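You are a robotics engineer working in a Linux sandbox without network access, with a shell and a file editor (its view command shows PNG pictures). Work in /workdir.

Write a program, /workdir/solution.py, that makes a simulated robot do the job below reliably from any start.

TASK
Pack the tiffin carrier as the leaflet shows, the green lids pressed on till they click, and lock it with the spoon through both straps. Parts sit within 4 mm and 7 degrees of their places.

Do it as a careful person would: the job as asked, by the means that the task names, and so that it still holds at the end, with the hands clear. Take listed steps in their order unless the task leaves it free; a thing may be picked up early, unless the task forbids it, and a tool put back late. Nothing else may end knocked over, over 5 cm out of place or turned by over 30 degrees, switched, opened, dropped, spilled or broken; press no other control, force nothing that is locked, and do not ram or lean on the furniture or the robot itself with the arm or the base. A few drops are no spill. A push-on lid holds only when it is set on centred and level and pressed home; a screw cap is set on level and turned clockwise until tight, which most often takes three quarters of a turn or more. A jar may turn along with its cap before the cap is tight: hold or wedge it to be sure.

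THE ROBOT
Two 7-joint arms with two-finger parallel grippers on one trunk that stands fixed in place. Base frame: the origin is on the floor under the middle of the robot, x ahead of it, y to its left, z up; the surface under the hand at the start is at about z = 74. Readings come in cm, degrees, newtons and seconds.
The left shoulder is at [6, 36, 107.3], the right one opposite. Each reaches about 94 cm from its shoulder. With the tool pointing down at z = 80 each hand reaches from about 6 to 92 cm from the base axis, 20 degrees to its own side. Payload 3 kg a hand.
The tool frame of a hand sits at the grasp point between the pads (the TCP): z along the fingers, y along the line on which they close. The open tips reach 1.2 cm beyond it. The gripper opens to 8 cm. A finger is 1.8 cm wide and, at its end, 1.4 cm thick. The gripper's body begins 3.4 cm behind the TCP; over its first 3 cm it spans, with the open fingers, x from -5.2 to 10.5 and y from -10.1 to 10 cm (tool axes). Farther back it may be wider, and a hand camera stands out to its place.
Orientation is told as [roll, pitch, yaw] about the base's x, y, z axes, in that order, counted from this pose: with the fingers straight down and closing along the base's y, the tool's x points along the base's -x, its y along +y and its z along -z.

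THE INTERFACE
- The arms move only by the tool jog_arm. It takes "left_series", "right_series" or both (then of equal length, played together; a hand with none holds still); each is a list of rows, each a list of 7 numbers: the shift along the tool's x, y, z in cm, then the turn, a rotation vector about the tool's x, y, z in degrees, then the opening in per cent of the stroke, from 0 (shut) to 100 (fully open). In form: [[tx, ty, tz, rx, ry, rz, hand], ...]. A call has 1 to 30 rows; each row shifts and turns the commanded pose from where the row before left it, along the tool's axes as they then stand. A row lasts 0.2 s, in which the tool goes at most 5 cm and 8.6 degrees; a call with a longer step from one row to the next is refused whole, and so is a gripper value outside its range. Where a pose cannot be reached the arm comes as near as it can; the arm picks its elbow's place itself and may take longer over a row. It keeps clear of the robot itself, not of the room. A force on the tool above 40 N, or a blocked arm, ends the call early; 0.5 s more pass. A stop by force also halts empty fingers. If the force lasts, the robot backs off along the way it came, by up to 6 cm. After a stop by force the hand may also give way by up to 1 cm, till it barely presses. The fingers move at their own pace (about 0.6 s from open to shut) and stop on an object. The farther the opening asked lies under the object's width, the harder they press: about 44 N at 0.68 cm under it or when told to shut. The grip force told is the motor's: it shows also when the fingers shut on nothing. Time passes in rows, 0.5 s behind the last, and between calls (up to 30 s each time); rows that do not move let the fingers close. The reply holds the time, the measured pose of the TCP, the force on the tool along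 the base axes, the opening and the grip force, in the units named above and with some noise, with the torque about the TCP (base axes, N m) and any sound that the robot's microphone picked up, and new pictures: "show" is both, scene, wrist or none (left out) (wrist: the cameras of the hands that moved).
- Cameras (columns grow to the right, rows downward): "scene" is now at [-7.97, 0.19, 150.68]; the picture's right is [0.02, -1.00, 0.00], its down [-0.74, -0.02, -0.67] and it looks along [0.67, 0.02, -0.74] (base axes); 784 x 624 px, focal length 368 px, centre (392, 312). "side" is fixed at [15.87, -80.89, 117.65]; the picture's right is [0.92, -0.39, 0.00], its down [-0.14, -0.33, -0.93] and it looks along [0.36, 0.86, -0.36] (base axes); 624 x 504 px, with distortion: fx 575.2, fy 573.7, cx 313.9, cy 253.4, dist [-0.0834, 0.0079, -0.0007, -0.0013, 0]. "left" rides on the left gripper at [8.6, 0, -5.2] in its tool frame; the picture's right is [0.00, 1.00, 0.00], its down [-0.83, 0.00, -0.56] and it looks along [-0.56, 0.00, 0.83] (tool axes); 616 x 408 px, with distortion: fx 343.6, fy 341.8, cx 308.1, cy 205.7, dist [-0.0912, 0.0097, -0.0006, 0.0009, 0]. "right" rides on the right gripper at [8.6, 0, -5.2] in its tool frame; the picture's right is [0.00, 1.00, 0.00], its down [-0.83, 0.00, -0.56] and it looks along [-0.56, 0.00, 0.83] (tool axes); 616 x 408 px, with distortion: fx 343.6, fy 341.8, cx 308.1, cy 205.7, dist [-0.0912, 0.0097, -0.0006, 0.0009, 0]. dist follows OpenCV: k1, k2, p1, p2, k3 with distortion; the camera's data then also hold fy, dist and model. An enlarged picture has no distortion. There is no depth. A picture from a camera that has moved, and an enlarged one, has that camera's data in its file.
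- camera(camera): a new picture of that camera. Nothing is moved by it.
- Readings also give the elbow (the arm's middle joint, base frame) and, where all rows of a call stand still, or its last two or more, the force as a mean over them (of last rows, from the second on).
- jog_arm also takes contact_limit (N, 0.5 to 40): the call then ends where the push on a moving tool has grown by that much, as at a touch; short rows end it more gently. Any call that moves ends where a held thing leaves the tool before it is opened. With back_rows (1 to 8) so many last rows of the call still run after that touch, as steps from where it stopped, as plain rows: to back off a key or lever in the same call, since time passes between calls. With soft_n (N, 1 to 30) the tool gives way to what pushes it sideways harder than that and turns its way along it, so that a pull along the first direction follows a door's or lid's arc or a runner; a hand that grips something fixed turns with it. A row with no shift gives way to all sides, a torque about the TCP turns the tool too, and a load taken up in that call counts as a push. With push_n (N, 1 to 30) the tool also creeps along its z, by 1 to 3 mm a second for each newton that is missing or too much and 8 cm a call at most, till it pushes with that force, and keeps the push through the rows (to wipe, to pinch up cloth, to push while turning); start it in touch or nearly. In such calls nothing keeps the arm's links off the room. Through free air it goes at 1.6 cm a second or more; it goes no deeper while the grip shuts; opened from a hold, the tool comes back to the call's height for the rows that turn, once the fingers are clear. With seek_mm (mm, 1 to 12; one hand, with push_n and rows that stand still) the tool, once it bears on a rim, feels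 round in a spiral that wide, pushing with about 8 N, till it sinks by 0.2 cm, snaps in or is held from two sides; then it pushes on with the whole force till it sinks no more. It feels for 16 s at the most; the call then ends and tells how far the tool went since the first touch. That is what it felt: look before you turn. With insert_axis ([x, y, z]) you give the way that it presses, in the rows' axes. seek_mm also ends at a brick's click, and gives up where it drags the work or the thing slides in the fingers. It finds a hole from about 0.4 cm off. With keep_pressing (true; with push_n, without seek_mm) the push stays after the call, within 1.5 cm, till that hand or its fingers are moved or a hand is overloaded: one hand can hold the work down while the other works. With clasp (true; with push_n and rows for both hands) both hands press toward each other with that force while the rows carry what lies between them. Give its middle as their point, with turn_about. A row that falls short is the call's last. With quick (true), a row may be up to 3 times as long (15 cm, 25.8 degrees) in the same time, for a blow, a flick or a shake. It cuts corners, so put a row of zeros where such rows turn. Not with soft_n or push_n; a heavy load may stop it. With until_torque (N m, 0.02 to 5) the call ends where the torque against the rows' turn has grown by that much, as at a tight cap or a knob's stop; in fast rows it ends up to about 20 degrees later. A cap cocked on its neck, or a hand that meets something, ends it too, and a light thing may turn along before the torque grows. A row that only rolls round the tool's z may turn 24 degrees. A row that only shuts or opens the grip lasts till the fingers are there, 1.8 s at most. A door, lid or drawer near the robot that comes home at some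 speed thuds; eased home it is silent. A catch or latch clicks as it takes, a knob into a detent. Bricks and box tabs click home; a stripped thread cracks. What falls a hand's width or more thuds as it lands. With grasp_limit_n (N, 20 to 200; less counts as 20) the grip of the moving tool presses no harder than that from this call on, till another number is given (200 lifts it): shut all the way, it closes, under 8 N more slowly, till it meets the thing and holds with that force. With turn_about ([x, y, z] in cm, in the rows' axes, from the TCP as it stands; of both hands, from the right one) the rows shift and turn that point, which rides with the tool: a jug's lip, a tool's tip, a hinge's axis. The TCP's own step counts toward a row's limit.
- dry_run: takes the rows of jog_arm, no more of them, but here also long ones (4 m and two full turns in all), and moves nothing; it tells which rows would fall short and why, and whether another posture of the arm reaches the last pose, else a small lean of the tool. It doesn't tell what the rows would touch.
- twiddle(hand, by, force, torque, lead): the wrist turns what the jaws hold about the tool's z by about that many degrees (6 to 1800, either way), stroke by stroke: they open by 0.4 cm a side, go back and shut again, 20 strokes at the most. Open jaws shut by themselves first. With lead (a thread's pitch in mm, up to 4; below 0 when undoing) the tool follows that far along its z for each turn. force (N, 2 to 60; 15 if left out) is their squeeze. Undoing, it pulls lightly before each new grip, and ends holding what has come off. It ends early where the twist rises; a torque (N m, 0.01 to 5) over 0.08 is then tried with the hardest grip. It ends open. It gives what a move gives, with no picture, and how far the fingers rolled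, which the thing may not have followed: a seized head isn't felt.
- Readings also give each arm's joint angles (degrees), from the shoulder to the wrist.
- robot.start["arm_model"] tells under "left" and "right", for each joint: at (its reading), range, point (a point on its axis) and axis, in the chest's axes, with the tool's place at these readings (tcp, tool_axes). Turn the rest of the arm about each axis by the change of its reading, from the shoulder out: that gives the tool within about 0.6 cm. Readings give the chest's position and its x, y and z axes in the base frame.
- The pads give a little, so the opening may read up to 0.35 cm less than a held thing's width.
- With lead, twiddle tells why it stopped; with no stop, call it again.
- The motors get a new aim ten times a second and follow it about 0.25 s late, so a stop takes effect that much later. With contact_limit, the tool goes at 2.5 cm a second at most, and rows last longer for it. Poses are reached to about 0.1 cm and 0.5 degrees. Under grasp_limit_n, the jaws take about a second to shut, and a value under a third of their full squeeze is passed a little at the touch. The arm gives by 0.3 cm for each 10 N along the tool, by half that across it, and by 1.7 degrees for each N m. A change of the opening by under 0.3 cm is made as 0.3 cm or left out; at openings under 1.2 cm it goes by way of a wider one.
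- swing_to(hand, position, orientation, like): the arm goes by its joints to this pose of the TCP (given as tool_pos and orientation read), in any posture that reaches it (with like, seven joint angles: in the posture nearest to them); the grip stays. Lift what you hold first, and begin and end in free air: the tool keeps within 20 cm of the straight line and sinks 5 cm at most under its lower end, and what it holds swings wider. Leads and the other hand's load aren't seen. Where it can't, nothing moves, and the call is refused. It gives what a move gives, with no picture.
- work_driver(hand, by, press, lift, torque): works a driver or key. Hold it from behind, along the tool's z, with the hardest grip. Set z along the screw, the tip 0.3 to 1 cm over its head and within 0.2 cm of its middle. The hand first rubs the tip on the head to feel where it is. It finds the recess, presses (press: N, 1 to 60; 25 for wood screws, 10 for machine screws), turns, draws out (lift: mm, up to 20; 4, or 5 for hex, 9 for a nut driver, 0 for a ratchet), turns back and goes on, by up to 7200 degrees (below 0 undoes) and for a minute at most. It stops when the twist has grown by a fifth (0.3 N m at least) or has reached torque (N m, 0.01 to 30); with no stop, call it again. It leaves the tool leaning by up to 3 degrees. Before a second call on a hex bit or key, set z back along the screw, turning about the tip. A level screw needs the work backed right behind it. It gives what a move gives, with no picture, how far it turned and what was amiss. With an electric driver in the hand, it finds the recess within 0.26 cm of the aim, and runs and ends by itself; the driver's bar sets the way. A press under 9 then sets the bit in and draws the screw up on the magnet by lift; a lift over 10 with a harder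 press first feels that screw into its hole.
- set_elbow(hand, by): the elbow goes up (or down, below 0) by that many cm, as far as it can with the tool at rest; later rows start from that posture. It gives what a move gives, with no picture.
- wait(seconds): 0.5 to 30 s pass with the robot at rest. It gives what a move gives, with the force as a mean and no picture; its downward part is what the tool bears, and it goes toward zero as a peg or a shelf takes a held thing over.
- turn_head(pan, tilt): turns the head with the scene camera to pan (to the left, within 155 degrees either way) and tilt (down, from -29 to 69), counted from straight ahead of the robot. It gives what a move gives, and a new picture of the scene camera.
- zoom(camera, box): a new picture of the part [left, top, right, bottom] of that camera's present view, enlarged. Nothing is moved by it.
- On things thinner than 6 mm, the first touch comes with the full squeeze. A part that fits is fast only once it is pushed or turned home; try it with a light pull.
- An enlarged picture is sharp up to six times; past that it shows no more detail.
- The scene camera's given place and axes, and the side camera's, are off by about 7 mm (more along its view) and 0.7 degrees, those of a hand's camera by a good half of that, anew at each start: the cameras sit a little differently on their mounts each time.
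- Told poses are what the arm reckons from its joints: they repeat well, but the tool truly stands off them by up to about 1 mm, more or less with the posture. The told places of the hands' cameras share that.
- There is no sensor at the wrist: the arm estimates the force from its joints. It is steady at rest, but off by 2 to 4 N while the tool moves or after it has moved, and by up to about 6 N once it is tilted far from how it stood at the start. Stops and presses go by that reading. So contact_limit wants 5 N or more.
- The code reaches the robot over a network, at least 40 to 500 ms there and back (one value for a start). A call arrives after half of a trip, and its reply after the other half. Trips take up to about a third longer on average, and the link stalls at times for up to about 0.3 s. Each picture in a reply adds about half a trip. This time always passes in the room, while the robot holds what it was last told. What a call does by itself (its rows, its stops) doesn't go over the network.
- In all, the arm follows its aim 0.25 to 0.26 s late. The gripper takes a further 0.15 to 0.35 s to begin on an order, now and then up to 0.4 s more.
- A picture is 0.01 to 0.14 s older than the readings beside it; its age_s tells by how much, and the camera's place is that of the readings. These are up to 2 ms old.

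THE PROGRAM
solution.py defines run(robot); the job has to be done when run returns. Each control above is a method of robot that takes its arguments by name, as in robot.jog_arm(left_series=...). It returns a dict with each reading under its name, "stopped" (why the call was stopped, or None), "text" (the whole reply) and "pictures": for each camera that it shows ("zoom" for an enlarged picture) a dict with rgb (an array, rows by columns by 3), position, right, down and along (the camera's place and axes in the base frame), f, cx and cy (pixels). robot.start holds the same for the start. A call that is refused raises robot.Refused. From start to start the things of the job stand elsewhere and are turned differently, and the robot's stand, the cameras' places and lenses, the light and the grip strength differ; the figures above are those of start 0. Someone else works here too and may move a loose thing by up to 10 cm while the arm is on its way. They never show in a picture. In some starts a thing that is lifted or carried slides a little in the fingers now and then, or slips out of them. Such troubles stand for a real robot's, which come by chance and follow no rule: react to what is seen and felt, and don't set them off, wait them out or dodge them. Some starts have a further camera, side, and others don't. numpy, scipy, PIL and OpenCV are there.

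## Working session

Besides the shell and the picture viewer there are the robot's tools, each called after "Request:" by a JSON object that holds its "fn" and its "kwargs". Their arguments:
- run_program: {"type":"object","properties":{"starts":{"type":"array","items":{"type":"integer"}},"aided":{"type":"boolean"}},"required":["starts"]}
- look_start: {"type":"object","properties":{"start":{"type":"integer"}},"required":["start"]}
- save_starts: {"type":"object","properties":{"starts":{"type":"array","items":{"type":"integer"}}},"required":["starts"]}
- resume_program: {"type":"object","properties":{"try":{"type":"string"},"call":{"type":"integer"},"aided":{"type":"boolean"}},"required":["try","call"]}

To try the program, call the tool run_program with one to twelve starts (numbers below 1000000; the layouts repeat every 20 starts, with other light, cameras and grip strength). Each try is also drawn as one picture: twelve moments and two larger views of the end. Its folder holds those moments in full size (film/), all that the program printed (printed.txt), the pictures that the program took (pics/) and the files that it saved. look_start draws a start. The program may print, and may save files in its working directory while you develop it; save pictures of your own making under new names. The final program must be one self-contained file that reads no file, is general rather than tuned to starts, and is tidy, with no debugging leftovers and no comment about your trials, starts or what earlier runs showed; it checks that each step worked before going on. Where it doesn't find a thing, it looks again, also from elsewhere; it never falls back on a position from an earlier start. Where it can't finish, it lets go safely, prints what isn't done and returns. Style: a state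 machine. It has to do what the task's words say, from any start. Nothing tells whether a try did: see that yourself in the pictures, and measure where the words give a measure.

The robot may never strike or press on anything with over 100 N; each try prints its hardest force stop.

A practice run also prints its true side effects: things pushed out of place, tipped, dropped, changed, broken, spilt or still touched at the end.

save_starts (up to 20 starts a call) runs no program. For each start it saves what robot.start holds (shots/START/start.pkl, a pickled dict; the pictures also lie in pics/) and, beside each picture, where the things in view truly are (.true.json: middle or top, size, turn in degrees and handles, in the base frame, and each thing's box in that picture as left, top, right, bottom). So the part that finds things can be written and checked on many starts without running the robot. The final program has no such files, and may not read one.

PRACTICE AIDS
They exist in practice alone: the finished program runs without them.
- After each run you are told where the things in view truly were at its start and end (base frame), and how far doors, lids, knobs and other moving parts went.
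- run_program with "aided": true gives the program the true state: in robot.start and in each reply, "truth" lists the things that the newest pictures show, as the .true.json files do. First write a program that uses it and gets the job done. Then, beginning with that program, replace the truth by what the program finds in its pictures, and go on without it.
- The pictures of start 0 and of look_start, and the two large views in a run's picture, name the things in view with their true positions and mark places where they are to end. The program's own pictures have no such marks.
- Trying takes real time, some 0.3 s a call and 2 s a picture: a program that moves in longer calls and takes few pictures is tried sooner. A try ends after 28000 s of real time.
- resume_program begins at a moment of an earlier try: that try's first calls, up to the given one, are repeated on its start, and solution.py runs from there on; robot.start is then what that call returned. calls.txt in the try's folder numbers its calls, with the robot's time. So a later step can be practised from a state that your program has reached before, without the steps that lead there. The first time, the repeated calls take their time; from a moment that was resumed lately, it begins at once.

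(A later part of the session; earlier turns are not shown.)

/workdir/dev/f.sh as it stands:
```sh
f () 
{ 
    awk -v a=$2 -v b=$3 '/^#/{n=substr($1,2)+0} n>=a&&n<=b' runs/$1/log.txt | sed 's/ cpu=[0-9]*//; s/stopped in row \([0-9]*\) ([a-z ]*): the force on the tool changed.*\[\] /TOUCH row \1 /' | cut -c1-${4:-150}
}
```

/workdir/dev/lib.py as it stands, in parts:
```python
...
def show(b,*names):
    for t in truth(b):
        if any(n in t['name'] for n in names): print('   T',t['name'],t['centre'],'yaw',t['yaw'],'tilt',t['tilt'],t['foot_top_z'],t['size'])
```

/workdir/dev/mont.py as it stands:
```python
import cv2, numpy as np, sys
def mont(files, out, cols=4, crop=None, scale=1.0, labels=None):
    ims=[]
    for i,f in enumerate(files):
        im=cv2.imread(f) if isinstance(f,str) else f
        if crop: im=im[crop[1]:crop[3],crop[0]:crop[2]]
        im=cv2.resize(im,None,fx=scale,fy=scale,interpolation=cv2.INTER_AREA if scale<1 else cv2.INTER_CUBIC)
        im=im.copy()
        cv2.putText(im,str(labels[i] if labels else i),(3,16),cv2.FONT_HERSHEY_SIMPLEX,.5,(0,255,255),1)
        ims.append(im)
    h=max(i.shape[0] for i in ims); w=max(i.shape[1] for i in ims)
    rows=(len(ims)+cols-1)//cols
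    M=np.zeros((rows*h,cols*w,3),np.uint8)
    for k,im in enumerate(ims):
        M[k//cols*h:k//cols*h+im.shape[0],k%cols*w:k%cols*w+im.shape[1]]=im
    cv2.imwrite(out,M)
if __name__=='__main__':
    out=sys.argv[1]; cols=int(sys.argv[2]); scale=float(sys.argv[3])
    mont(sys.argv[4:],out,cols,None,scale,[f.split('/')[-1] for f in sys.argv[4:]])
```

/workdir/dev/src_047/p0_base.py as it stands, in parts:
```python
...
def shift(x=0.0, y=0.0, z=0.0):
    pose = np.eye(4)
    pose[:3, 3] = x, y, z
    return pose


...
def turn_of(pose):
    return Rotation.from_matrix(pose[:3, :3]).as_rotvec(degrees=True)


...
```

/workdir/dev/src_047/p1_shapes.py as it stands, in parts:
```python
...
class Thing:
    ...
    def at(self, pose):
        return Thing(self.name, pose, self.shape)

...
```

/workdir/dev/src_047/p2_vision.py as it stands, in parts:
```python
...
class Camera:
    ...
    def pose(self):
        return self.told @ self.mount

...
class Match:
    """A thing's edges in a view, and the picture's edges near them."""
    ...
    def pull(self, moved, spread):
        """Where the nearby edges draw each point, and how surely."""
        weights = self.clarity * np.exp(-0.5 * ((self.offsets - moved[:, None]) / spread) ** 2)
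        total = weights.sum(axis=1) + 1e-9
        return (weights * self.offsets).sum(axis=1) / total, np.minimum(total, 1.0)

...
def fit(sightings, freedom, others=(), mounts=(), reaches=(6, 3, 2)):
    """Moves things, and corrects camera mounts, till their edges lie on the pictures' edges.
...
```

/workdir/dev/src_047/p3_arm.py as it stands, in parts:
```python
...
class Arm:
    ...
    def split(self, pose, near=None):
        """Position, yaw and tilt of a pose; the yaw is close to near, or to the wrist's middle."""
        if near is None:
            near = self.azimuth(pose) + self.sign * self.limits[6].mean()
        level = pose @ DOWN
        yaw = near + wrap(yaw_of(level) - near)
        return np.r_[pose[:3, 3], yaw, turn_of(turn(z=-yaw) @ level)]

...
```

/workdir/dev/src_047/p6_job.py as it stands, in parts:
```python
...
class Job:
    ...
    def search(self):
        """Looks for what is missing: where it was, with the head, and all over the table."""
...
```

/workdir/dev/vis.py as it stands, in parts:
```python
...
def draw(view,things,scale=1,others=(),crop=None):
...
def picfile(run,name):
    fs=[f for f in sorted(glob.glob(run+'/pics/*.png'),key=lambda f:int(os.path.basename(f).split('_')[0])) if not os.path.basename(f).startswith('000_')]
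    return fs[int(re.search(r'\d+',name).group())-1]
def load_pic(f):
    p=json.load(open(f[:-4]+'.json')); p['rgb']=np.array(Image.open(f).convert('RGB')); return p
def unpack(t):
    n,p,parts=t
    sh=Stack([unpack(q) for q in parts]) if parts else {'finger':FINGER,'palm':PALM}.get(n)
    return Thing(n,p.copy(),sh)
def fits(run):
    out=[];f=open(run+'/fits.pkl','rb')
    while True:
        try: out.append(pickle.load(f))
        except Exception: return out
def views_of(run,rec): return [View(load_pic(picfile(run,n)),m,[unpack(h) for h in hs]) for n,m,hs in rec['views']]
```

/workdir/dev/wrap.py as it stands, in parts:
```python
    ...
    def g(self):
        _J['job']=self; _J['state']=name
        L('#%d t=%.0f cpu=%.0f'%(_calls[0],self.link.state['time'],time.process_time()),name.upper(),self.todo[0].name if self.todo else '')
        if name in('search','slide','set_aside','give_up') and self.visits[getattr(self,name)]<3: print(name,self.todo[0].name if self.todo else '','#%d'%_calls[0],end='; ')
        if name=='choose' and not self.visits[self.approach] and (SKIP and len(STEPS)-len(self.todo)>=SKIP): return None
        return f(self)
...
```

View /tmp/a.png

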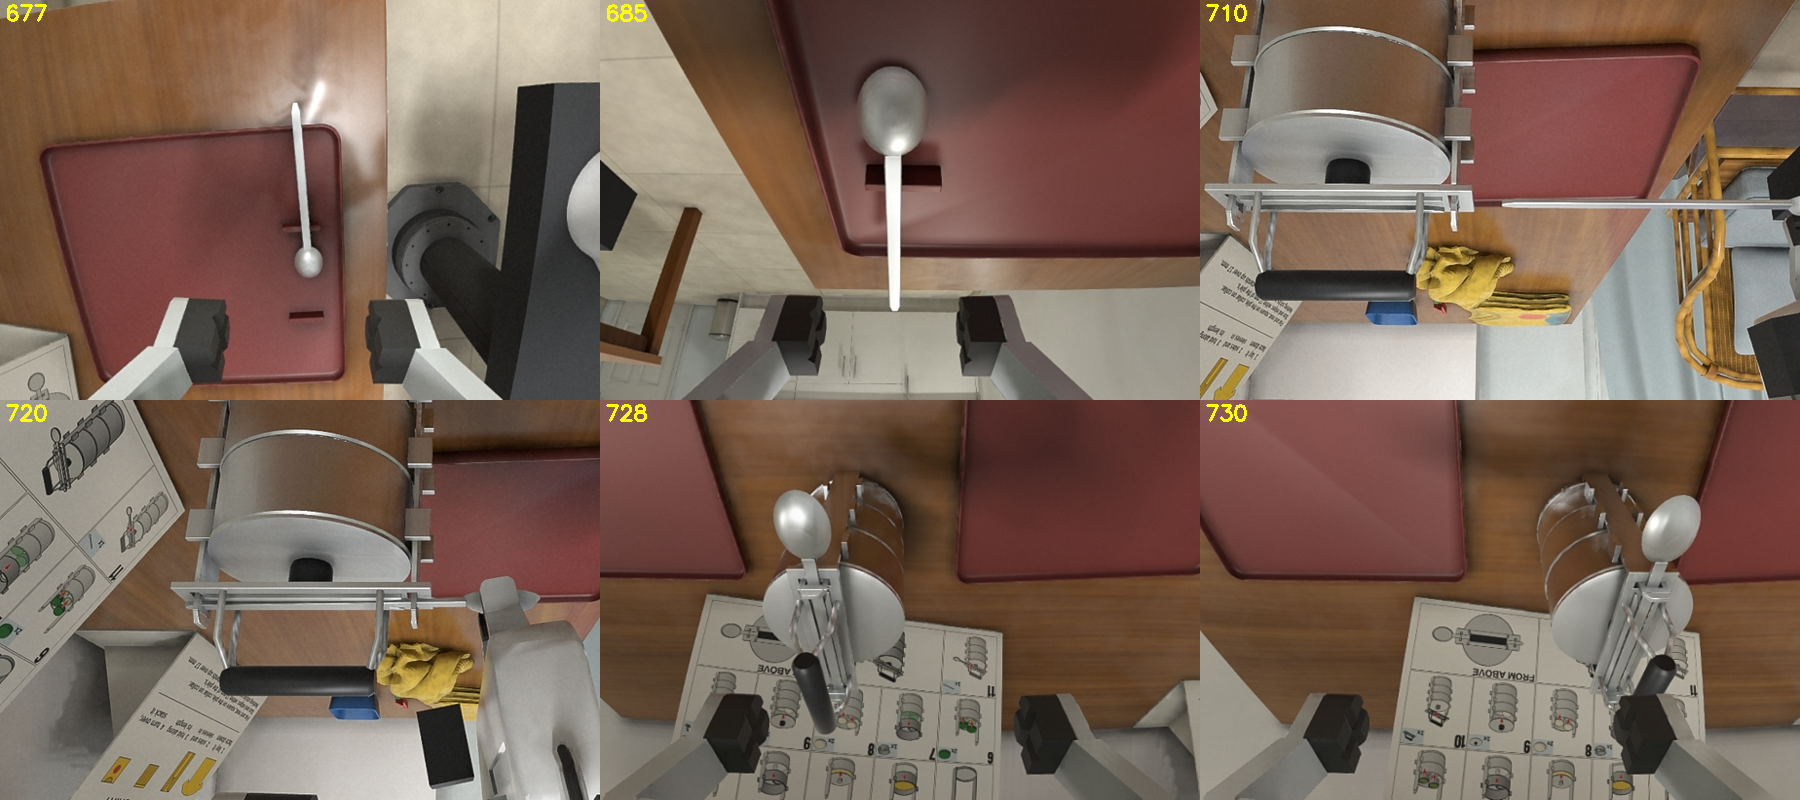

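View /tmp/show.png

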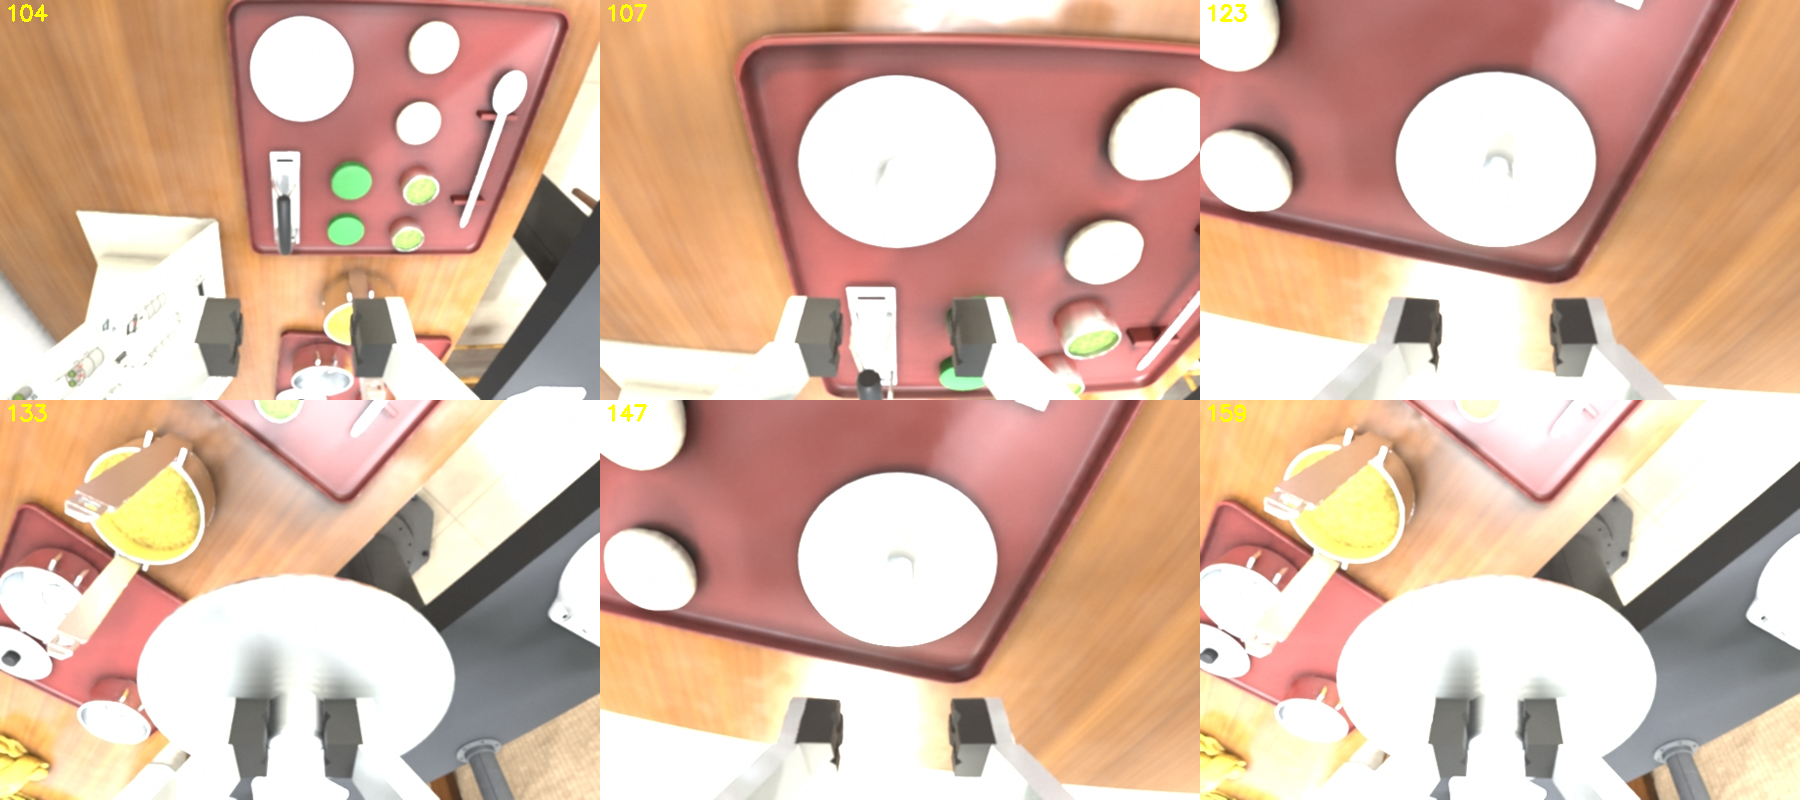

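```bash
cd /workdir && cat dev/vis.py; sed -n 1,60p dev/lib.py; source dev/f.sh; f 048_start172 0 60 190
```

```text
import pickle,glob,time,sys
import numpy as np, cv2
G={}
for f in sorted(glob.glob('/workdir/src/p*.py')): exec(compile(open(f).read(),f,'exec'),G)
globals().update({k:v for k,v in G.items() if not k.startswith('__')})
NAMES={'tin tray':'tin tray','lunch tray':'lunch tray','tiffin leaflet':'leaflet','tiffin carrier frame':'frame','rice tin':'rice tin','small inner plate':'inner plate','empty tiffin tin':'empty tin','tiffin lid':'tiffin lid','tiffin handle':'handle','long locking spoon':'spoon','chutney pot':'chutney pot','small white idli':'idli','green pot lid':'green lid'}
def true_things(TT):
    out=[]
    for t in TT or []:
        if t['name'] not in NAMES: continue
        n=NAMES[t['name']]; z=t['foot_top_z'][0]
        p=upright((*t['centre'][:2],z),t['yaw'])
        if n=='spoon': p=p@shift(7.6,0,0)@turn(z=180)
        th=Thing(n,p); th.tilt=t['tilt']; out.append(th)
    return out
def draw(view,things,scale=1,others=(),crop=None):
    im=np.uint8(np.clip(view.rgb*200,0,255))[:,:,::-1].copy()
    im=cv2.resize(im,None,fx=scale,fy=scale,interpolation=cv2.INTER_CUBIC); allp=[]
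    for t in things:
        m=Match(view,t,[o for o in [*things,*others] if o is not t],3)
        if not m.count: continue
        px=view.project(m.points)[0]; w=m.pull(np.zeros(m.count),1.2)[1]; allp.append(px)
        for p,k in zip(px,w):
            cv2.circle(im,tuple(np.int32(((p+.5)*scale-.5)*16)),14 if scale<2 else 20,(255,80,0) if k>.5 else (0,0,255),-1,cv2.LINE_AA,4)
        cv2.putText(im,'%.2f'%m.quality,tuple(np.int32(px.mean(0)*scale)),0,.5,(0,255,255),1)
    if crop and allp:
        p=np.vstack(allp)*scale; a=np.maximum(p.min(0)-crop,0).astype(int); b=(p.max(0)+crop).astype(int); im=im[a[1]:b[1],a[0]:b[0]]
    return im
sys.path.insert(0,'/workdir/dev')
from mont import mont
def shots(run): return pickle.load(open(run+'/shots.pkl','rb'))
RUNS=sorted(f[:-10] for f in glob.glob('/workdir/runs/01[23]_*/shots.pkl'))
import json,re,os
from PIL import Image
def picfile(run,name):
    fs=[f for f in sorted(glob.glob(run+'/pics/*.png'),key=lambda f:int(os.path.basename(f).split('_')[0])) if not os.path.basename(f).startswith('000_')]
    return fs[int(re.search(r'\d+',name).group())-1]
def load_pic(f):
    p=json.load(open(f[:-4]+'.json')); p['rgb']=np.array(Image.open(f).convert('RGB')); return p
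def unpack(t):
    n,p,parts=t
    sh=Stack([unpack(q) for q in parts]) if parts else {'finger':FINGER,'palm':PALM}.get(n)
    return Thing(n,p.copy(),sh)
def fits(run):
    out=[];f=open(run+'/fits.pkl','rb')
    while True:
        try: out.append(pickle.load(f))
        except Exception: return out
def views_of(run,rec): return [View(load_pic(picfile(run,n)),m,[unpack(h) for h in hs]) for n,m,hs in rec['views']]
import numpy as np, cv2, pickle
from scipy.spatial.transform import Rotation as Rot
R0=np.diag([-1.,1,-1])
def rpy(r,p,y): return Rot.from_euler('xyz',[r,p,y],degrees=True).as_matrix()@R0
def ang(R): return Rot.from_matrix(R@R0).as_euler('xyz',degrees=True)
def rz(a): return Rot.from_euler('z',a,degrees=True).as_matrix()
CAMP=np.array([8.6,0,-5.2])
class B:
    v=False
    def __init__(s,robot):
        s.r=robot; s.last=robot.start; s.g={h:robot.start[h+'_width']/8*100 for h in('left','right')}
        s.g={h:min(100,v) for h,v in s.g.items()}
        s.cmd={h:s.pose(h) for h in s.g}
    def pose(s,h): return np.array(s.last[h+'_tool_pos']),rpy(*s.last[h+'_orientation'])
    def rows(s,h,p,R,step=4.,turn=8.,g=None,frm=None):
        p0,Ra=frm or s.cmd[h]; p=np.array(p,float)
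        rv=Rot.from_matrix(Ra.T@R).as_rotvec()
        n=max(1,int(np.ceil(max(np.linalg.norm(p-p0)/step,np.degrees(np.linalg.norm(rv))/turn))))
        out=[]; Rc=Ra
        for i in range(n):
            out.append([*map(float,Rc.T@((p-p0)/n)),*map(float,np.degrees(rv/n)),float(s.g[h] if g is None else g)])
            Rc=Rc@Rot.from_rotvec(rv/n).as_matrix()
        return out
    def go(s,h,p,R=None,step=4.,turn=8.,g=None,rest=1,**k):
        if R is None: R=s.cmd[h][1]
        if g is not None: s.g[h]=g
        rows=s.rows(h,p,R,step,turn)+[[0,0,0,0,0,0,float(s.g[h])]]*rest
        for i in range(0,len(rows),30):
            s.last=s.r.jog_arm(**{h+'_series':rows[i:i+30]},**k)
            if s.last['stopped']: break
        s.cmd[h]=s.pose(h) if s.last['stopped'] else (np.array(p,float),R)
        pp,RR=s.pose(h)
        if np.linalg.norm(pp-p)>.6: s.cmd[h]=(pp,RR)
        if s.v or s.last['stopped'] or np.linalg.norm(pp-p)>.2: print(h,'go',np.round(p,2),np.round(ang(R),1),'->',np.round(pp-p,2),round(np.degrees(Rot.from_matrix(RR.T@R).magnitude()),2),'F',s.last[h+'_wrist_force'],'w',s.last[h+'_width'],'j',s.last[h+'_joint angles'],s.last['stopped'] or '')
        return s.last
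    def grip(s,h,g,n=3,**k):
        s.g[h]=g; s.last=s.r.jog_arm(**{h+'_series':[[0,0,0,0,0,0,g]]*n},**k)
        print(h,'grip',g,s.last[h+'_width'],s.last[h+'_gripper_force'],s.last[h+'_wrist_force'],s.last['stopped'])
        return s.last
    def zoom(s,cam,box,name=None):
        r=s.r.zoom(camera=cam,box=[int(round(b)) for b in box]); P=r['pictures']['zoom']
        if name: pickle.dump(P,open(name+'.pkl','wb')); cv2.imwrite(name+'.png',P['rgb'][:,:,::-1])
        return P
    def cam(s,cam,name=None):
        r=s.r.camera(camera=cam); P=r['pictures'][cam]
        if name: pickle.dump(P,open(name+'.pkl','wb')); cv2.imwrite(name+'.png',P['rgb'][:,:,::-1])
        return P
def proj(P,X):
    X=np.asarray(X,float)-P['position']
    x=X@np.array(P['right']); y=X@np.array(P['down']); z=X@np.array(P['along'])
    x=x/z;y=y/z
    if 'dist' in P:
        k1,k2,p1,p2,_=P['dist']; r2=x*x+y*y; d=1+k1*r2+k2*r2*r2
        x,y=x*d+2*p1*x*y+p2*(r2+2*x*x),y*d+p1*(r2+2*y*y)+2*p2*x*y
    return np.stack([P['f']*x+P['cx'],P.get('fy',P['f'])*y+P['cy']],-1)
def look_pose(target,dist,az,el):
    """hand pose whose camera looks at target from azimuth az (camera heading), el degrees down"""
    R=rz(az)@Rot.from_euler('y',el-55.84,degrees=True).as_matrix()@R0
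    d=R@np.array([-.5615,0,.8275])
    return np.array(target)-d*dist-R@CAMP,R
#0 t=0 SURVEY rice tin
   find p1s leaflet [86.3,-3.4]  [0.62,0.62,0.62,0.35]
   find p1s lunch tray [55.1,-33.8]  [0.73,0.73,0.72,0.43]
   find p1s tin tray [52.5,18.2]  [0.54,0.54,0.25,0.24]
   find p2S rice tin [44.3,10.6]  [0.77,0.75,0.74,0.66]
   find p2S tiffin lid [63.3,27.7]  [0.88,0.87,0.08,0.07]
   find p2S chutney pot [50.5,-23.3]  [50.7,-30.7]  [0.7,0.69,0.68,0.67]
   find p2S green lid [58.3,-23.1]  [58.4,-30.5]  [0.72,0.71,0.71,0.7]
   find p2S empty tin [45.5,26.8]  [59.7,9.4]  [0.65,0.64,0.63,0.63]
   find p2S carrier [55.0,-8.7]  [0.6,0.6,0.57,0.29]
   find p2S inner plate [64.4,-42.6]  [0.85,0.84,0.37,0.35]
   find p2S handle [66.1,-27.2]  [0.72,0.4,0.4,0.4]
   find p2S spoon [44.0,-41.9]  [0.8,0.79,0.57,0.26]
   find p2S idli [52.3,-38.1]  [52.4,-45.5]  [0.73,0.73,0.72,0.68]
#6 t=5 CALIBRATE rice tin
#38 t=70 SURVEY rice tin
   find p13s leaflet [86.2,-5.1]  [0.62,0.62,0.34,0.32]
   find p13s lunch tray [54.9,-35.3]  [0.75,0.75,0.42,0.36]
   find p13s tin tray [52.7,16.9]  [0.55,0.25,0.24,0.21]
   find p14S rice tin [44.6,9.4]  [0.76,0.76,0.75,0.68]
   find p14S tiffin lid [63.5,26.3]  [0.88,0.87,0.08,0.06]
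   find p14S chutney pot [50.5,-24.7]  [50.5,-32.1]  [0.71,0.71,0.67,0.66]
   find p14S green lid [58.3,-32.0]  [58.2,-24.6]  [0.72,0.72,0.72,0.7]
   find p14S empty tin [45.9,25.6]  [59.9,8.1]  [0.66,0.65,0.64,0.63]
   find p14S carrier [55.0,-10.1]  [0.63,0.63,0.59,0.26]
   find p14S inner plate [64.1,-44.2]  [0.85,0.84,0.37,0.36]
   find p14S handle [65.9,-28.7]  [0.78,0.74,0.74,0.4]
   find p14S spoon [43.7,-43.4]  [0.81,0.8,0.56,0.15]
   find p14S idli [52.1,-39.6]  [52.1,-47.0]  [0.76,0.72,0.7,0.69]
#44 t=76 CHOOSE rice tin
   plan left cost 0.2  lean 0 [44.6,9.4,74.4] yaw -95 place [0.0,0.0,0.4] 0
#44 t=76 APPROACH rice tin
   loc p17l rice tin L0.86 q0.86 n277 d [0.0,0.25,-0.0] -0.3  
   loc p17l carrier L0.66 q0.66 n351 d [-0.0,-0.26,0.01] -1.1  
   loc p18l rice tin L0.83 q0.83 n488 d [-0.05,-0.01,-0.01] -0.0  
#50 t=100 GRASP rice tin
   feel 0.02 miss 0.05 F [-0.2, 1.6, 0.9]
   grip 0.0 0.35 27.0 F [-0.2, 2.0, 1.1]
#55 t=110 LIFT rice tin
#56 t=112 CARRY rice tin
   free ['p19l'] rice tin L0.66 d [-0.02,0.01,0.04] [0.4,-0.1,-0.3] 
   loc p19l carrier L0.71 q0.71 n505 d [0.02,0.06,-0.0] -0.1  
#59 t=117 ALIGN rice tin
   free ['p20l'] rice tin L0.69 d [0.04,0.03,0.07] [0.2,0.0,0.3] 
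   loc p20l carrier L0.59 q0.59 n330 d [0.04,0.0,0.01] -0.2  
```

```bash
cd /workdir && cat > /tmp/o.py <<'E'
import sys; sys.path.insert(0,'/workdir/dev')
from vis import *
run='/workdir/runs/048_start172'
ims=[]
for r in fits(run):
    if r['thing'][0]=='inner plate' and r['views'][0][0] in('p23r','p24r','p28r','p29r'):
        v=views_of(run,r)[0]; t=unpack(r['thing'])
        print(r['views'][0][0],'mount',v.mount[:3,3].round(2),turn_of(v.mount).round(2),'burnt',(load_pic(picfile(run,r['views'][0][0]))['rgb'].min(axis=2)>250).mean().round(2))
        im=draw(v,[t],3,[unpack(o) for o in r['others']],crop=30); ims.append(cv2.resize(im,(800,int(800*im.shape[0]/im.shape[1]))))
        m=Match(v,t,[],6); tg,w=m.pull(np.zeros(m.count),3.0); print(np.round(tg[::max(1,m.count//24)],1))
h=max(i.shape[0] for i in ims); ims=[np.pad(i,((0,h-i.shape[0]),(0,0),(0,0))) for i in ims]
cv2.imwrite('/tmp/show.png',np.vstack([np.hstack(ims[:2]),np.hstack(ims[2:4])]))
E
python3 /tmp/o.py
```

```text
p23r mount [0.18 0.16 0.78] [-0.14 -0.11  0.09] burnt 0.19
[-0.1 -0.1 -0.3 -0.3 -0.2 -0.2  0.  -0.  -0.   0.   0.1  0.  -0.1 -0.1
  0.  -0.1 -0.  -0.1 -0.2 -0.1 -0.2  0.   0.1 -0.1  0.   0.1  0.1]
p24r mount [0.18 0.16 0.78] [-0.14 -0.11  0.09] burnt 0.23
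[-4.3 -0.6  0.7  5.8  4.9  4.3  3.4  2.9  2.   1.4  0.8  0.2 -0.3 -0.5
 -0.4  0.   1.   2.   3.4  4.8  0.   1.1  0.  -2.5  2.2 -3.8]
p28r mount [0.18 0.16 0.78] [-0.14 -0.11  0.09] burnt 0.26
[-0.6 -0.2  0.2  0.3  1.   2.5  1.6  0.1  2.9  5.3 -6.   0.   0.  -3.7
  0.7 -3.9 -2.2  2.6  2.   2.8  1.4  0.7  0.7  0.1 -0.1 -0.4]
p29r mount [0.18 0.16 0.78] [-0.14 -0.11  0.09] burnt 0.28
[ 4.3  2.1 -0.4 -0.2 -0.1  0.2  0.3  0.4 -0.1 -0.  -0.8  1.   2.9 -2.2
 -0.9 -2.1 -2.  -5.1 -6.1  0.7 -2.1  2.8 -3.4  4.5  2.9  1.9]
```

View /tmp/show.png

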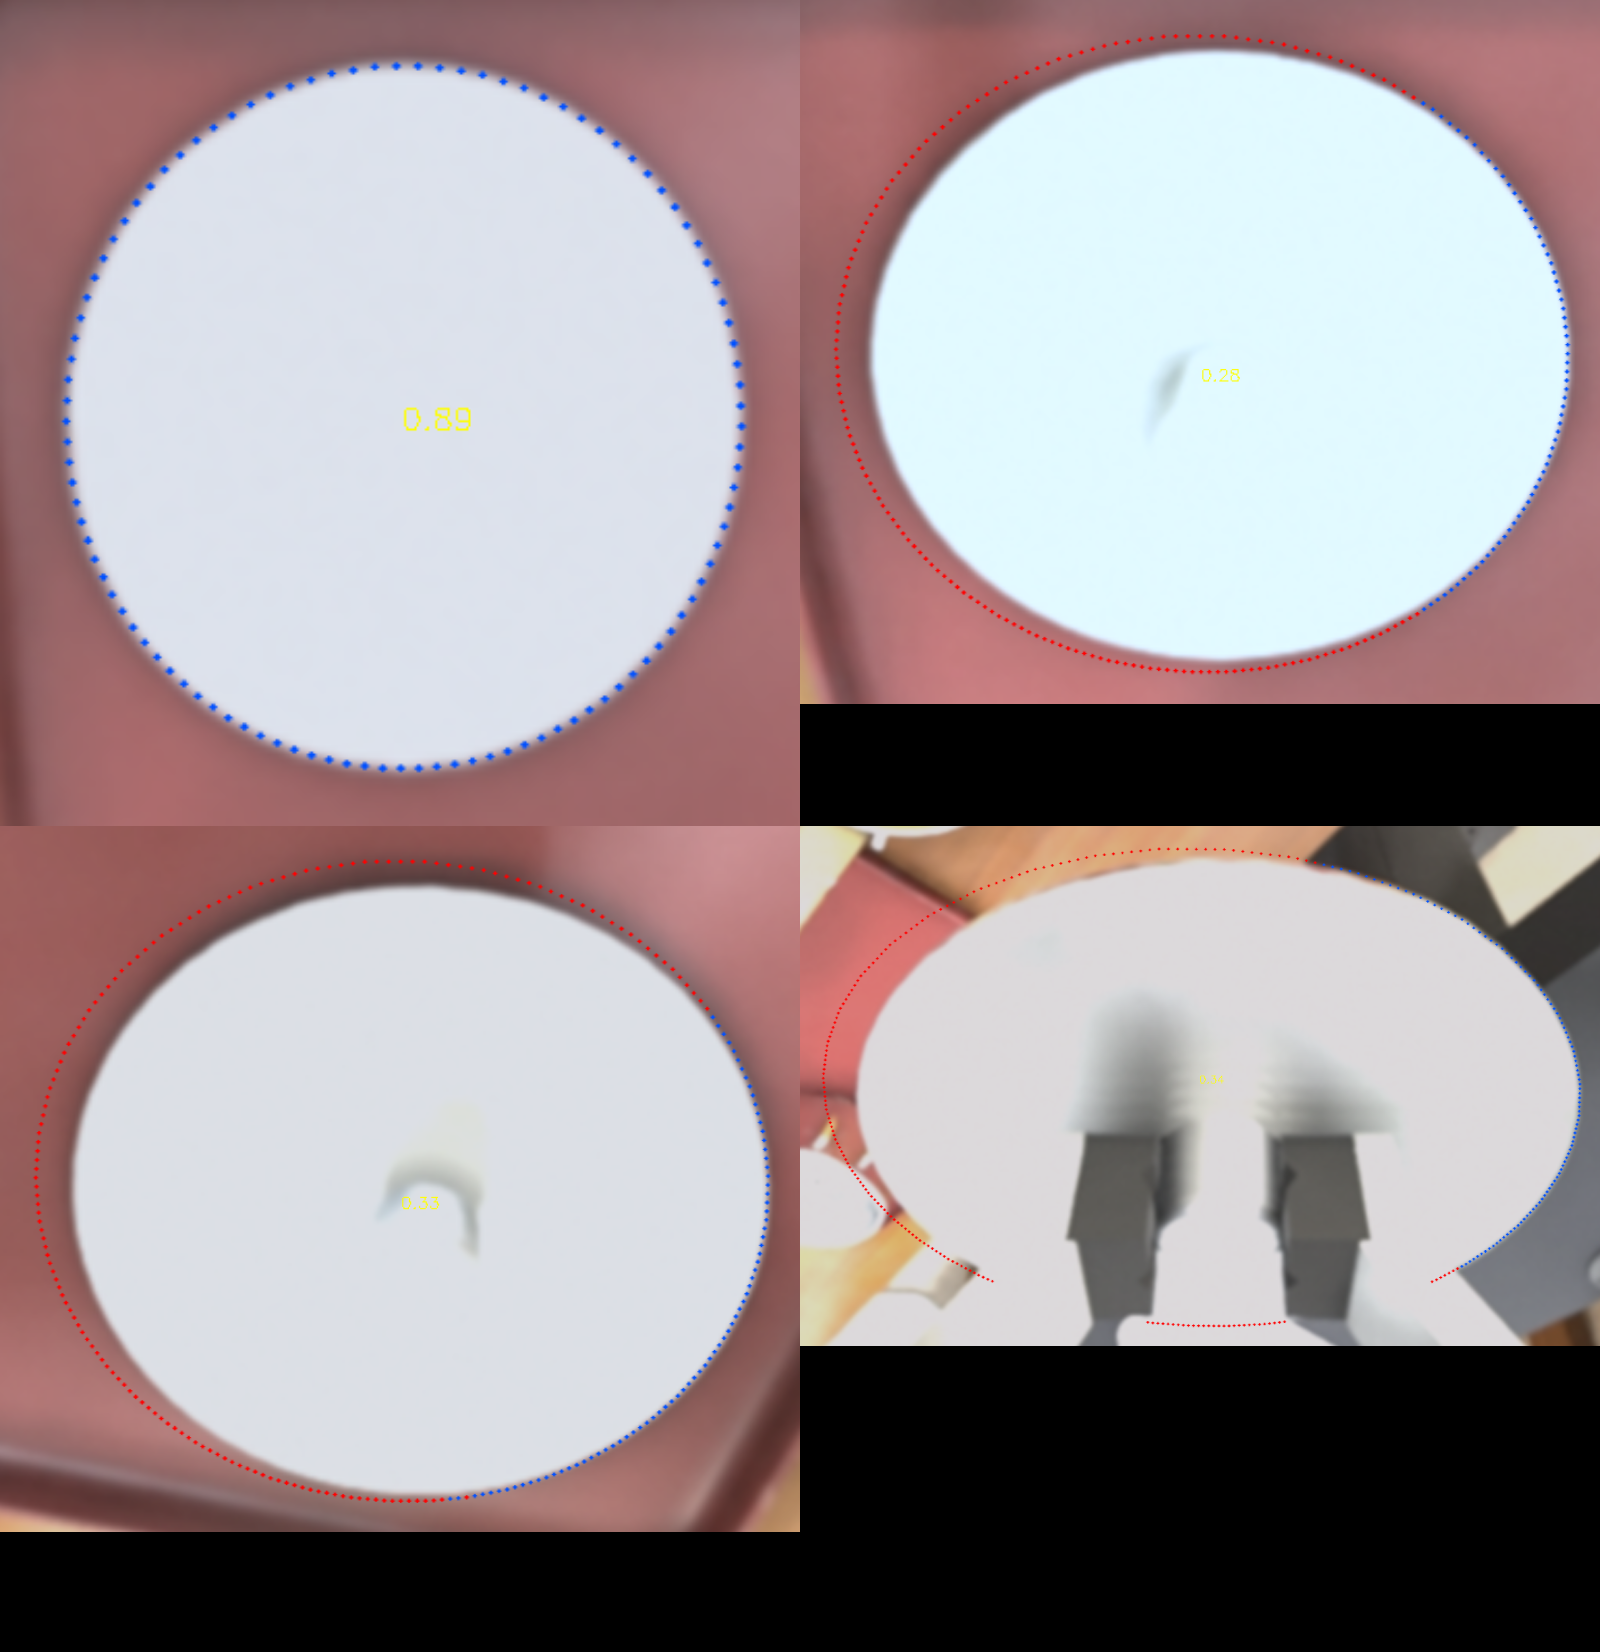

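```bash
cd /workdir && cat > /tmp/o.py <<'E'
import sys; sys.path.insert(0,'/workdir/dev')
from vis import *
run='/workdir/runs/048_start172'
p=load_pic(picfile(run,'p24'))
print(p['f'],p['rgb'][165,198:214].T); print(p['rgb'][165,398:414].T)
rows=[]
for run in sorted(glob.glob('/workdir/runs/0[34]*_start*')):
    if not os.path.exists(run+'/fits.pkl'): continue
    R=[r for r in fits(run) if r['tag']=='loc']
    out=[]
    for name in ('inner plate','tiffin lid'):
        rs=[r for r in R if r['thing'][0]==name and r['state']=='approach']
        if len(rs)<2: continue
        near=min(rs,key=lambda r:load_pic(picfile(run,r['views'][0][0]))['position'][2])
        v=views_of(run,near)[0]; t=unpack(near['thing'])
        pic=load_pic(picfile(run,near['views'][0][0]))
        z0=t.pose[2,3]
        best=max((fit([(v,g)],{g:[.4,.4,1,.02,.02,.01]},[],(),(12,6,3))[0] for g in [t.at(shift(z=dz)@t.pose) for dz in(-.6,0,.6)]),key=lambda m:m.quality)
        out.append('%s mz%5.2f L%.2f dz%5.2f q%.2f burnt%.2f'%(near['views'][0][0][-1],v.mount[2,3],near['score'],best.thing.pose[2,3]-z0,best.quality,(pic['rgb'].min(axis=2)>250).mean()))
    print(run[-12:],' | '.join(out))
E
python3 /tmp/o.py 2>&1 | awk 'NR<=7 || /^0(39|40|42|48|32)/' | cut -c1-120; ls runs | wc -l; df -h /workdir | tail -1
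```

```text
343.6 [[155 152 147 140 146 196 255 255 255 254 254 255 255 255 255 255]
 [ 92  89  87  87 105 170 254 255 254 254 254 255 255 255 255 255]
 [ 86  84  82  82 100 165 250 253 253 254 254 255 255 255 255 255]]
[[254 254 255 255 255 255 255 255 186 158 163 169 171 174 178 181]
 [255 255 255 255 255 255 254 252 152 110 106 109 110 112 115 117]
 [255 254 255 255 255 255 255 254 152 108 103 106 108 109 113 114]]
/030_start52 r mz-0.34 L0.91 dz-0.04 q0.93 burnt0.00 | l mz 0.17 L0.90 dz 0.00 q0.90 burnt0.02
039_start131 r mz 0.35 L0.91 dz-0.03 q0.92 burnt0.00 | l mz-0.14 L0.91 dz-0.02 q0.92 burnt0.01
039_start132 r mz 0.63 L0.92 dz-0.03 q0.93 burnt0.00 | l mz 0.21 L0.87 dz-0.03 q0.88 burnt0.02
039_start133 r mz 0.35 L0.93 dz-0.01 q0.93 burnt0.00 | l mz-0.33 L0.90 dz-0.03 q0.90 burnt0.03
039_start134 r mz-0.56 L0.92 dz-0.02 q0.93 burnt0.00 | l mz 1.30 L0.90 dz-0.01 q0.89 burnt0.02
039_start135 r mz 0.67 L0.92 dz-0.02 q0.93 burnt0.00 | l mz 0.67 L0.89 dz-0.01 q0.89 burnt0.01
039_start136 r mz 0.20 L0.93 dz-0.02 q0.93 burnt0.00 | l mz-0.26 L0.88 dz-0.04 q0.89 burnt0.00
039_start137 r mz 0.17 L0.92 dz-0.03 q0.93 burnt0.01 | l mz-0.30 L0.87 dz-0.03 q0.88 burnt0.01
039_start138 r mz 0.28 L0.91 dz-0.03 q0.92 burnt0.00 | l mz-0.40 L0.88 dz-0.02 q0.88 burnt0.03
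039_start139 r mz 0.63 L0.92 dz-0.03 q0.93 burnt0.00 | l mz-0.51 L0.90 dz-0.02 q0.90 burnt0.02
039_start140 r mz 0.34 L0.92 dz-0.02 q0.92 burnt0.00 | l mz 0.57 L0.91 dz-0.01 q0.91 burnt0.00
039_start141 r mz 0.70 L0.93 dz-0.01 q0.93 burnt0.00 | l mz 0.18 L0.90 dz-0.01 q0.91 burnt0.03
039_start142 r mz-0.20 L0.92 dz-0.03 q0.93 burnt0.00 | l mz 0.51 L0.91 dz-0.02 q0.91 burnt0.01
042_start155 r mz 0.09 L0.92 dz-0.01 q0.92 burnt0.00 | l mz 0.21 L0.89 dz-0.00 q0.89 burnt0.00
042_start156 r mz 0.92 L0.93 dz-0.02 q0.93 burnt0.00 | l mz-0.21 L0.89 dz-0.02 q0.89 burnt0.01
042_start157 r mz 0.50 L0.91 dz-0.03 q0.92 burnt0.01
042_start158 r mz-0.04 L0.92 dz-0.02 q0.93 burnt0.00 | l mz 0.87 L0.88 dz-0.00 q0.88 burnt0.00
042_start159 r mz 0.08 L0.92 dz-0.03 q0.92 burnt0.00 | l mz-0.10 L0.89 dz-0.02 q0.90 burnt0.02
042_start160 r mz 0.48 L0.92 dz-0.02 q0.93 burnt0.00 | l mz 0.43 L0.92 dz-0.00 q0.92 burnt0.01
042_start161 r mz-0.18 L0.92 dz-0.03 q0.93 burnt0.00 | l mz 0.49 L0.89 dz-0.01 q0.89 burnt0.00
042_start162 r mz 0.40 L0.93 dz-0.01 q0.93 burnt0.00 | l mz 0.12 L0.91 dz-0.01 q0.91 burnt0.01
042_start163 r mz 0.67 L0.91 dz-0.04 q0.93 burnt0.00 | l mz 0.62 L0.89 dz-0.02 q0.89 burnt0.04
042_start164 r mz 0.44 L0.93 dz-0.01 q0.93 burnt0.00 | l mz-0.71 L0.89 dz-0.03 q0.90 burnt0.00
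042_start165 r mz-0.08 L0.92 dz-0.02 q0.93 burnt0.00 | l mz 0.90 L0.57 dz-0.02 q0.90 burnt0.06
042_start166 r mz-0.53 L0.93 dz-0.02 q0.93 burnt0.00 | l mz-0.86 L0.90 dz-0.01 q0.90 burnt0.02
048_start167 r mz-0.31 L0.92 dz-0.03 q0.93 burnt0.00 | l mz 0.10 L0.88 dz-0.00 q0.88 burnt0.00
048_start168 r mz-1.07 L0.92 dz-0.02 q0.93 burnt0.00 | l mz-0.19 L0.90 dz-0.02 q0.90 burnt0.01
048_start169 r mz 0.26 L0.93 dz-0.01 q0.93 burnt0.00 | l mz 0.03 L0.88 dz-0.01 q0.88 burnt0.00
048_start170 r mz 0.53 L0.93 dz-0.02 q0.93 burnt0.00 | l mz 1.01 L0.92 dz-0.00 q0.92 burnt0.01
048_start171 r mz 0.69 L0.91 dz-0.04 q0.92 burnt0.00 | l mz 0.71 L0.91 dz-0.01 q0.92 burnt0.00
048_start172 r mz 0.78 L0.33 dz-0.62 q0.92 burnt0.26
048_start173 r mz 0.33 L0.92 dz-0.03 q0.93 burnt0.00 | l mz 0.11 L0.89 dz-0.01 q0.90 burnt0.03
048_start174 r mz-0.35 L0.92 dz-0.02 q0.93 burnt0.00 | l mz 0.65 L0.89 dz-0.01 q0.89 burnt0.02
048_start175 r mz-0.18 L0.92 dz-0.03 q0.93 burnt0.00 | l mz 0.38 L0.90 dz-0.00 q0.90 burnt0.02
048_start176 r mz 0.34 L0.90 dz-0.05 q0.93 burnt0.01 | l mz 0.23 L0.89 dz-0.01 q0.89 burnt0.01
048_start177 r mz 0.08 L0.92 dz-0.03 q0.93 burnt0.01 | l mz 0.88 L0.88 dz-0.02 q0.88 burnt0.00
048_start178 r mz 0.41 L0.89 dz-0.05 q0.93 burnt0.00 | l mz 0.34 L0.89 dz-0.00 q0.89 burnt0.00
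211
/dev/vda        252G   11G   72G  13% /
```

Request:
{"fn": "save_starts", "kwargs": {"starts": [1000,1001,1002,1003,1004,1005,1006,1007,1008,1009,1010,1011,1012,1013,1014,1015,1016,1017,1018,1019]}}

```text
shots/1000: start.pkl, pics/000_scene.true.json, pics/000_right.true.json, pics/000_left.true.json, pics/000_side.true.json
shots/1001: start.pkl, pics/000_scene.true.json, pics/000_right.true.json, pics/000_left.true.json, pics/000_side.true.json
shots/1002: start.pkl, pics/000_scene.true.json, pics/000_right.true.json, pics/000_left.true.json, pics/000_side.true.json
shots/1003: start.pkl, pics/000_scene.true.json, pics/000_right.true.json, pics/000_left.true.json, pics/000_side.true.json
shots/1004: start.pkl, pics/000_scene.true.json, pics/000_right.true.json, pics/000_left.true.json, pics/000_side.true.json
shots/1005: start.pkl, pics/000_scene.true.json, pics/000_right.true.json, pics/000_left.true.json, pics/000_side.true.json
shots/1006: start.pkl, pics/000_scene.true.json, pics/000_right.true.json, pics/000_left.true.json, pics/000_side.true.json
shots/1007: start.pkl, pics/000_scene.true.json, pics/000_right.true.json, pics/000_left.true.json, pics/000_side.true.json
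shots/1008: start.pkl, pics/000_scene.true.json, pics/000_right.true.json, pics/000_left.true.json, pics/000_side.true.json
shots/1009: start.pkl, pics/000_scene.true.json, pics/000_right.true.json, pics/000_left.true.json, pics/000_side.true.json
shots/1010: start.pkl, pics/000_scene.true.json, pics/000_right.true.json, pics/000_left.true.json, pics/000_side.true.json
shots/1011: start.pkl, pics/000_scene.true.json, pics/000_right.true.json, pics/000_left.true.json, pics/000_side.true.json
shots/1012: start.pkl, pics/000_scene.true.json, pics/000_right.true.json, pics/000_left.true.json, pics/000_side.true.json
shots/1013: start.pkl, pics/000_scene.true.json, pics/000_right.true.json, pics/000_left.true.json, pics/000_side.true.json
shots/1014: start.pkl, pics/000_scene.true.json, pics/000_right.true.json, pics/000_left.true.json, pics/000_side.true.json
shots/1015: start.pkl, pics/000_scene.true.json, pics/000_right.true.json, pics/000_left.true.json, pics/000_side.true.json
shots/1016: start.pkl, pics/000_scene.true.json, pics/000_right.true.json, pics/000_left.true.json, pics/000_side.true.json
shots/1017: start.pkl, pics/000_scene.true.json, pics/000_right.true.json, pics/000_left.true.json, pics/000_side.true.json
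shots/1018: start.pkl, pics/000_scene.true.json, pics/000_right.true.json, pics/000_left.true.json, pics/000_side.true.json
shots/1019: start.pkl, pics/000_scene.true.json, pics/000_right.true.json, pics/000_left.true.json, pics/000_side.true.json
```

```bash
cd /workdir && cat > dev/camstat.py <<'E'
import glob,sys,numpy as np,cv2,os,re
rows={}
for d in sorted(glob.glob('/workdir/runs/*_start*'))+sorted(glob.glob('/workdir/shots/*')):
    n=int(re.search(r'(\d+)$',d).group(1))
    for cam in('scene','left','right'):
        fs=glob.glob(f'{d}/pics/000_{cam}.png') or glob.glob(f'{d}/pics/*{cam}.png')[:1]
        if not fs or (n,cam) in rows: continue
        im=cv2.imread(fs[0]).astype(np.float32); g=im.mean(2)
        noise=np.median(np.abs(cv2.Laplacian(g,-1,ksize=1)))
        gr=np.hypot(cv2.Scharr(g,-1,1,0),cv2.Scharr(g,-1,0,1)); g2=cv2.GaussianBlur(g,(0,0),2); gr2=np.hypot(cv2.Scharr(g2,-1,1,0),cv2.Scharr(g2,-1,0,1))
        m=im.reshape(-1,3).mean(0)
        rows[n,cam]=(g.mean(),(im.min(2)>250).mean(),noise,np.percentile(gr,99.5)/np.percentile(gr2,99.5),np.log(m[2]/m[1]),np.log(m[0]/m[1]))
print(len(rows)//3,'starts')
for cam in('scene','left','right'):
    K=[k for k in rows if k[1]==cam]; A=np.array([rows[k] for k in K])
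    for i,nm in enumerate(('mean','burnt','noise','sharp','r/g','b/g')):
        o=np.argsort(A[:,i]); f=lambda js:' '.join('%d:%.3g'%(K[j][0],A[j,i]) for j in js)
        print(cam,nm,'low',f(o[:4]) if nm!='burnt' else '','| med %.3g |'%np.median(A[:,i]),'high',f(o[-5:]))
E
python3 dev/camstat.py
```

```text
164 starts
scene mean low 157:82.6 105:91.2 175:91.3 8:96 | med 110 | high 129:125 104:125 1012:127 107:134 1004:136
scene burnt low  | med 0.0154 | high 1012:0.0616 18:0.0642 129:0.0665 50:0.0719 107:0.0809
scene noise low 36:2 44:2 110:2 1005:2 | med 3 | high 16:5.33 155:5.67 64:5.67 1:5.67 30:6
scene sharp low 104:2.25 62:2.27 71:2.28 1006:2.28 | med 2.59 | high 146:3.06 172:3.07 126:3.08 5:3.1 30:3.16
scene r/g low 36:-0.174 115:-0.0512 135:-0.0494 1018:-0.0271 | med 0.0498 | high 162:0.106 1006:0.121 130:0.124 163:0.125 124:0.134
scene b/g low 0:-0.155 105:-0.155 24:-0.149 7:-0.141 | med -0.0729 | high 66:0.00222 16:0.00299 168:0.0085 115:0.0146 36:0.0304
left mean low 109:64.7 121:79.4 137:80.8 56:82.4 | med 99.6 | high 110:121 173:122 115:124 114:124 159:124
left burnt low  | med 0.000999 | high 173:0.0274 0:0.0281 48:0.0305 135:0.031 151:0.0336
left noise low 28:1.67 2:1.67 65:1.67 10:1.67 | med 3.33 | high 38:5.33 4:5.67 105:5.67 158:5.67 37:5.67
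left sharp low 1007:1.86 148:1.86 55:1.86 27:1.87 | med 2.37 | high 63:2.96 149:2.97 36:3.03 70:3.05 110:3.26
left r/g low 115:0.0385 100:0.0522 47:0.0714 25:0.0802 | med 0.157 | high 34:0.249 14:0.252 53:0.255 117:0.262 106:0.309
left b/g low 14:-0.269 1010:-0.254 7:-0.254 122:-0.239 | med -0.15 | high 168:-0.0724 1017:-0.0651 115:-0.0631 116:-0.0626 63:-0.0594
right mean low 62:74.7 129:76.8 19:78.3 66:79 | med 101 | high 133:123 41:136 152:139 1005:141 172:208
right burnt low  | med 0 | high 133:0.00977 41:0.0112 152:0.0142 1005:0.0158 172:0.348
right noise low 172:1.33 142:1.67 1016:1.67 61:1.67 | med 3 | high 1007:5.33 1011:5.33 1018:5.33 132:5.33 53:5.67
right sharp low 138:1.64 127:1.64 178:1.65 65:1.74 | med 2.35 | high 49:2.92 101:2.95 13:2.99 117:3.05 166:3.09
right r/g low 116:0.0625 16:0.0628 1015:0.0698 111:0.0795 | med 0.172 | high 48:0.249 154:0.253 124:0.258 69:0.27 27:0.279
right b/g low 7:-0.269 118:-0.265 122:-0.25 14:-0.236 | med -0.161 | high 57:-0.0816 16:-0.0785 1015:-0.0738 116:-0.0678 111:-0.0652
```

```bash
cd /workdir && python3 - <<'E'
import glob,cv2,numpy as np,os
fs=sorted(glob.glob('runs/048_start172/pics/*.png'),key=lambda f:int(os.path.basename(f).split('_')[0]))
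print([(os.path.basename(f)[:-4],int(cv2.imread(f).mean())) for f in fs[:44]])
ims=[cv2.resize(cv2.imread(f'runs/{r}/pics/000_{c}.png'),(600,400)) for r,c in(('048_start172','right'),('048_start172','left'),('040_start152','right'))]
cv2.imwrite('/tmp/show.png',np.hstack(ims))
E
cat runs/048_start172/pics/000_right.json
```

```text
[('000_scene', 102), ('000_left', 93), ('000_right', 208), ('000_side', 99), ('004_scene', 104), ('005_zoom', 100), ('006_zoom', 86), ('007_zoom', 86), ('011_left', 93), ('016_left', 96), ('021_left', 91), ('026_left', 98), ('033_right', 185), ('038_right', 199), ('043_right', 195), ('048_right', 203), ('052_scene', 108), ('053_zoom', 105), ('054_zoom', 88), ('055_zoom', 86), ('059_left', 92), ('063_left', 78), ('074_left', 91), ('080_left', 98), ('096_left', 103), ('099_left', 104), ('104_right', 173), ('107_right', 179), ('112_right', 205), ('116_right', 195), ('120_right', 208), ('123_right', 182), ('133_right', 196), ('144_right', 211), ('147_right', 185), ('159_right', 208), ('169_right', 187), ('173_right', 168), ('177_right', 207), ('181_right', 179), ('185_scene', 108), ('186_zoom', 104), ('187_zoom', 86), ('188_zoom', 84)]
{"position": [46.61, -38.87, 108.4], "right": [-0.0009, 1.0, -0.0006], "down": [0.8263, 0.0011, 0.5632], "along": [0.5632, -0.0, -0.8263], "f": 343.6, "cx": 308.1, "cy": 205.7, "fy": 341.8, "dist": [-0.0912, 0.0097, -0.0006, 0.0009, 0], "model": "radial", "age_s": 0.045}
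```

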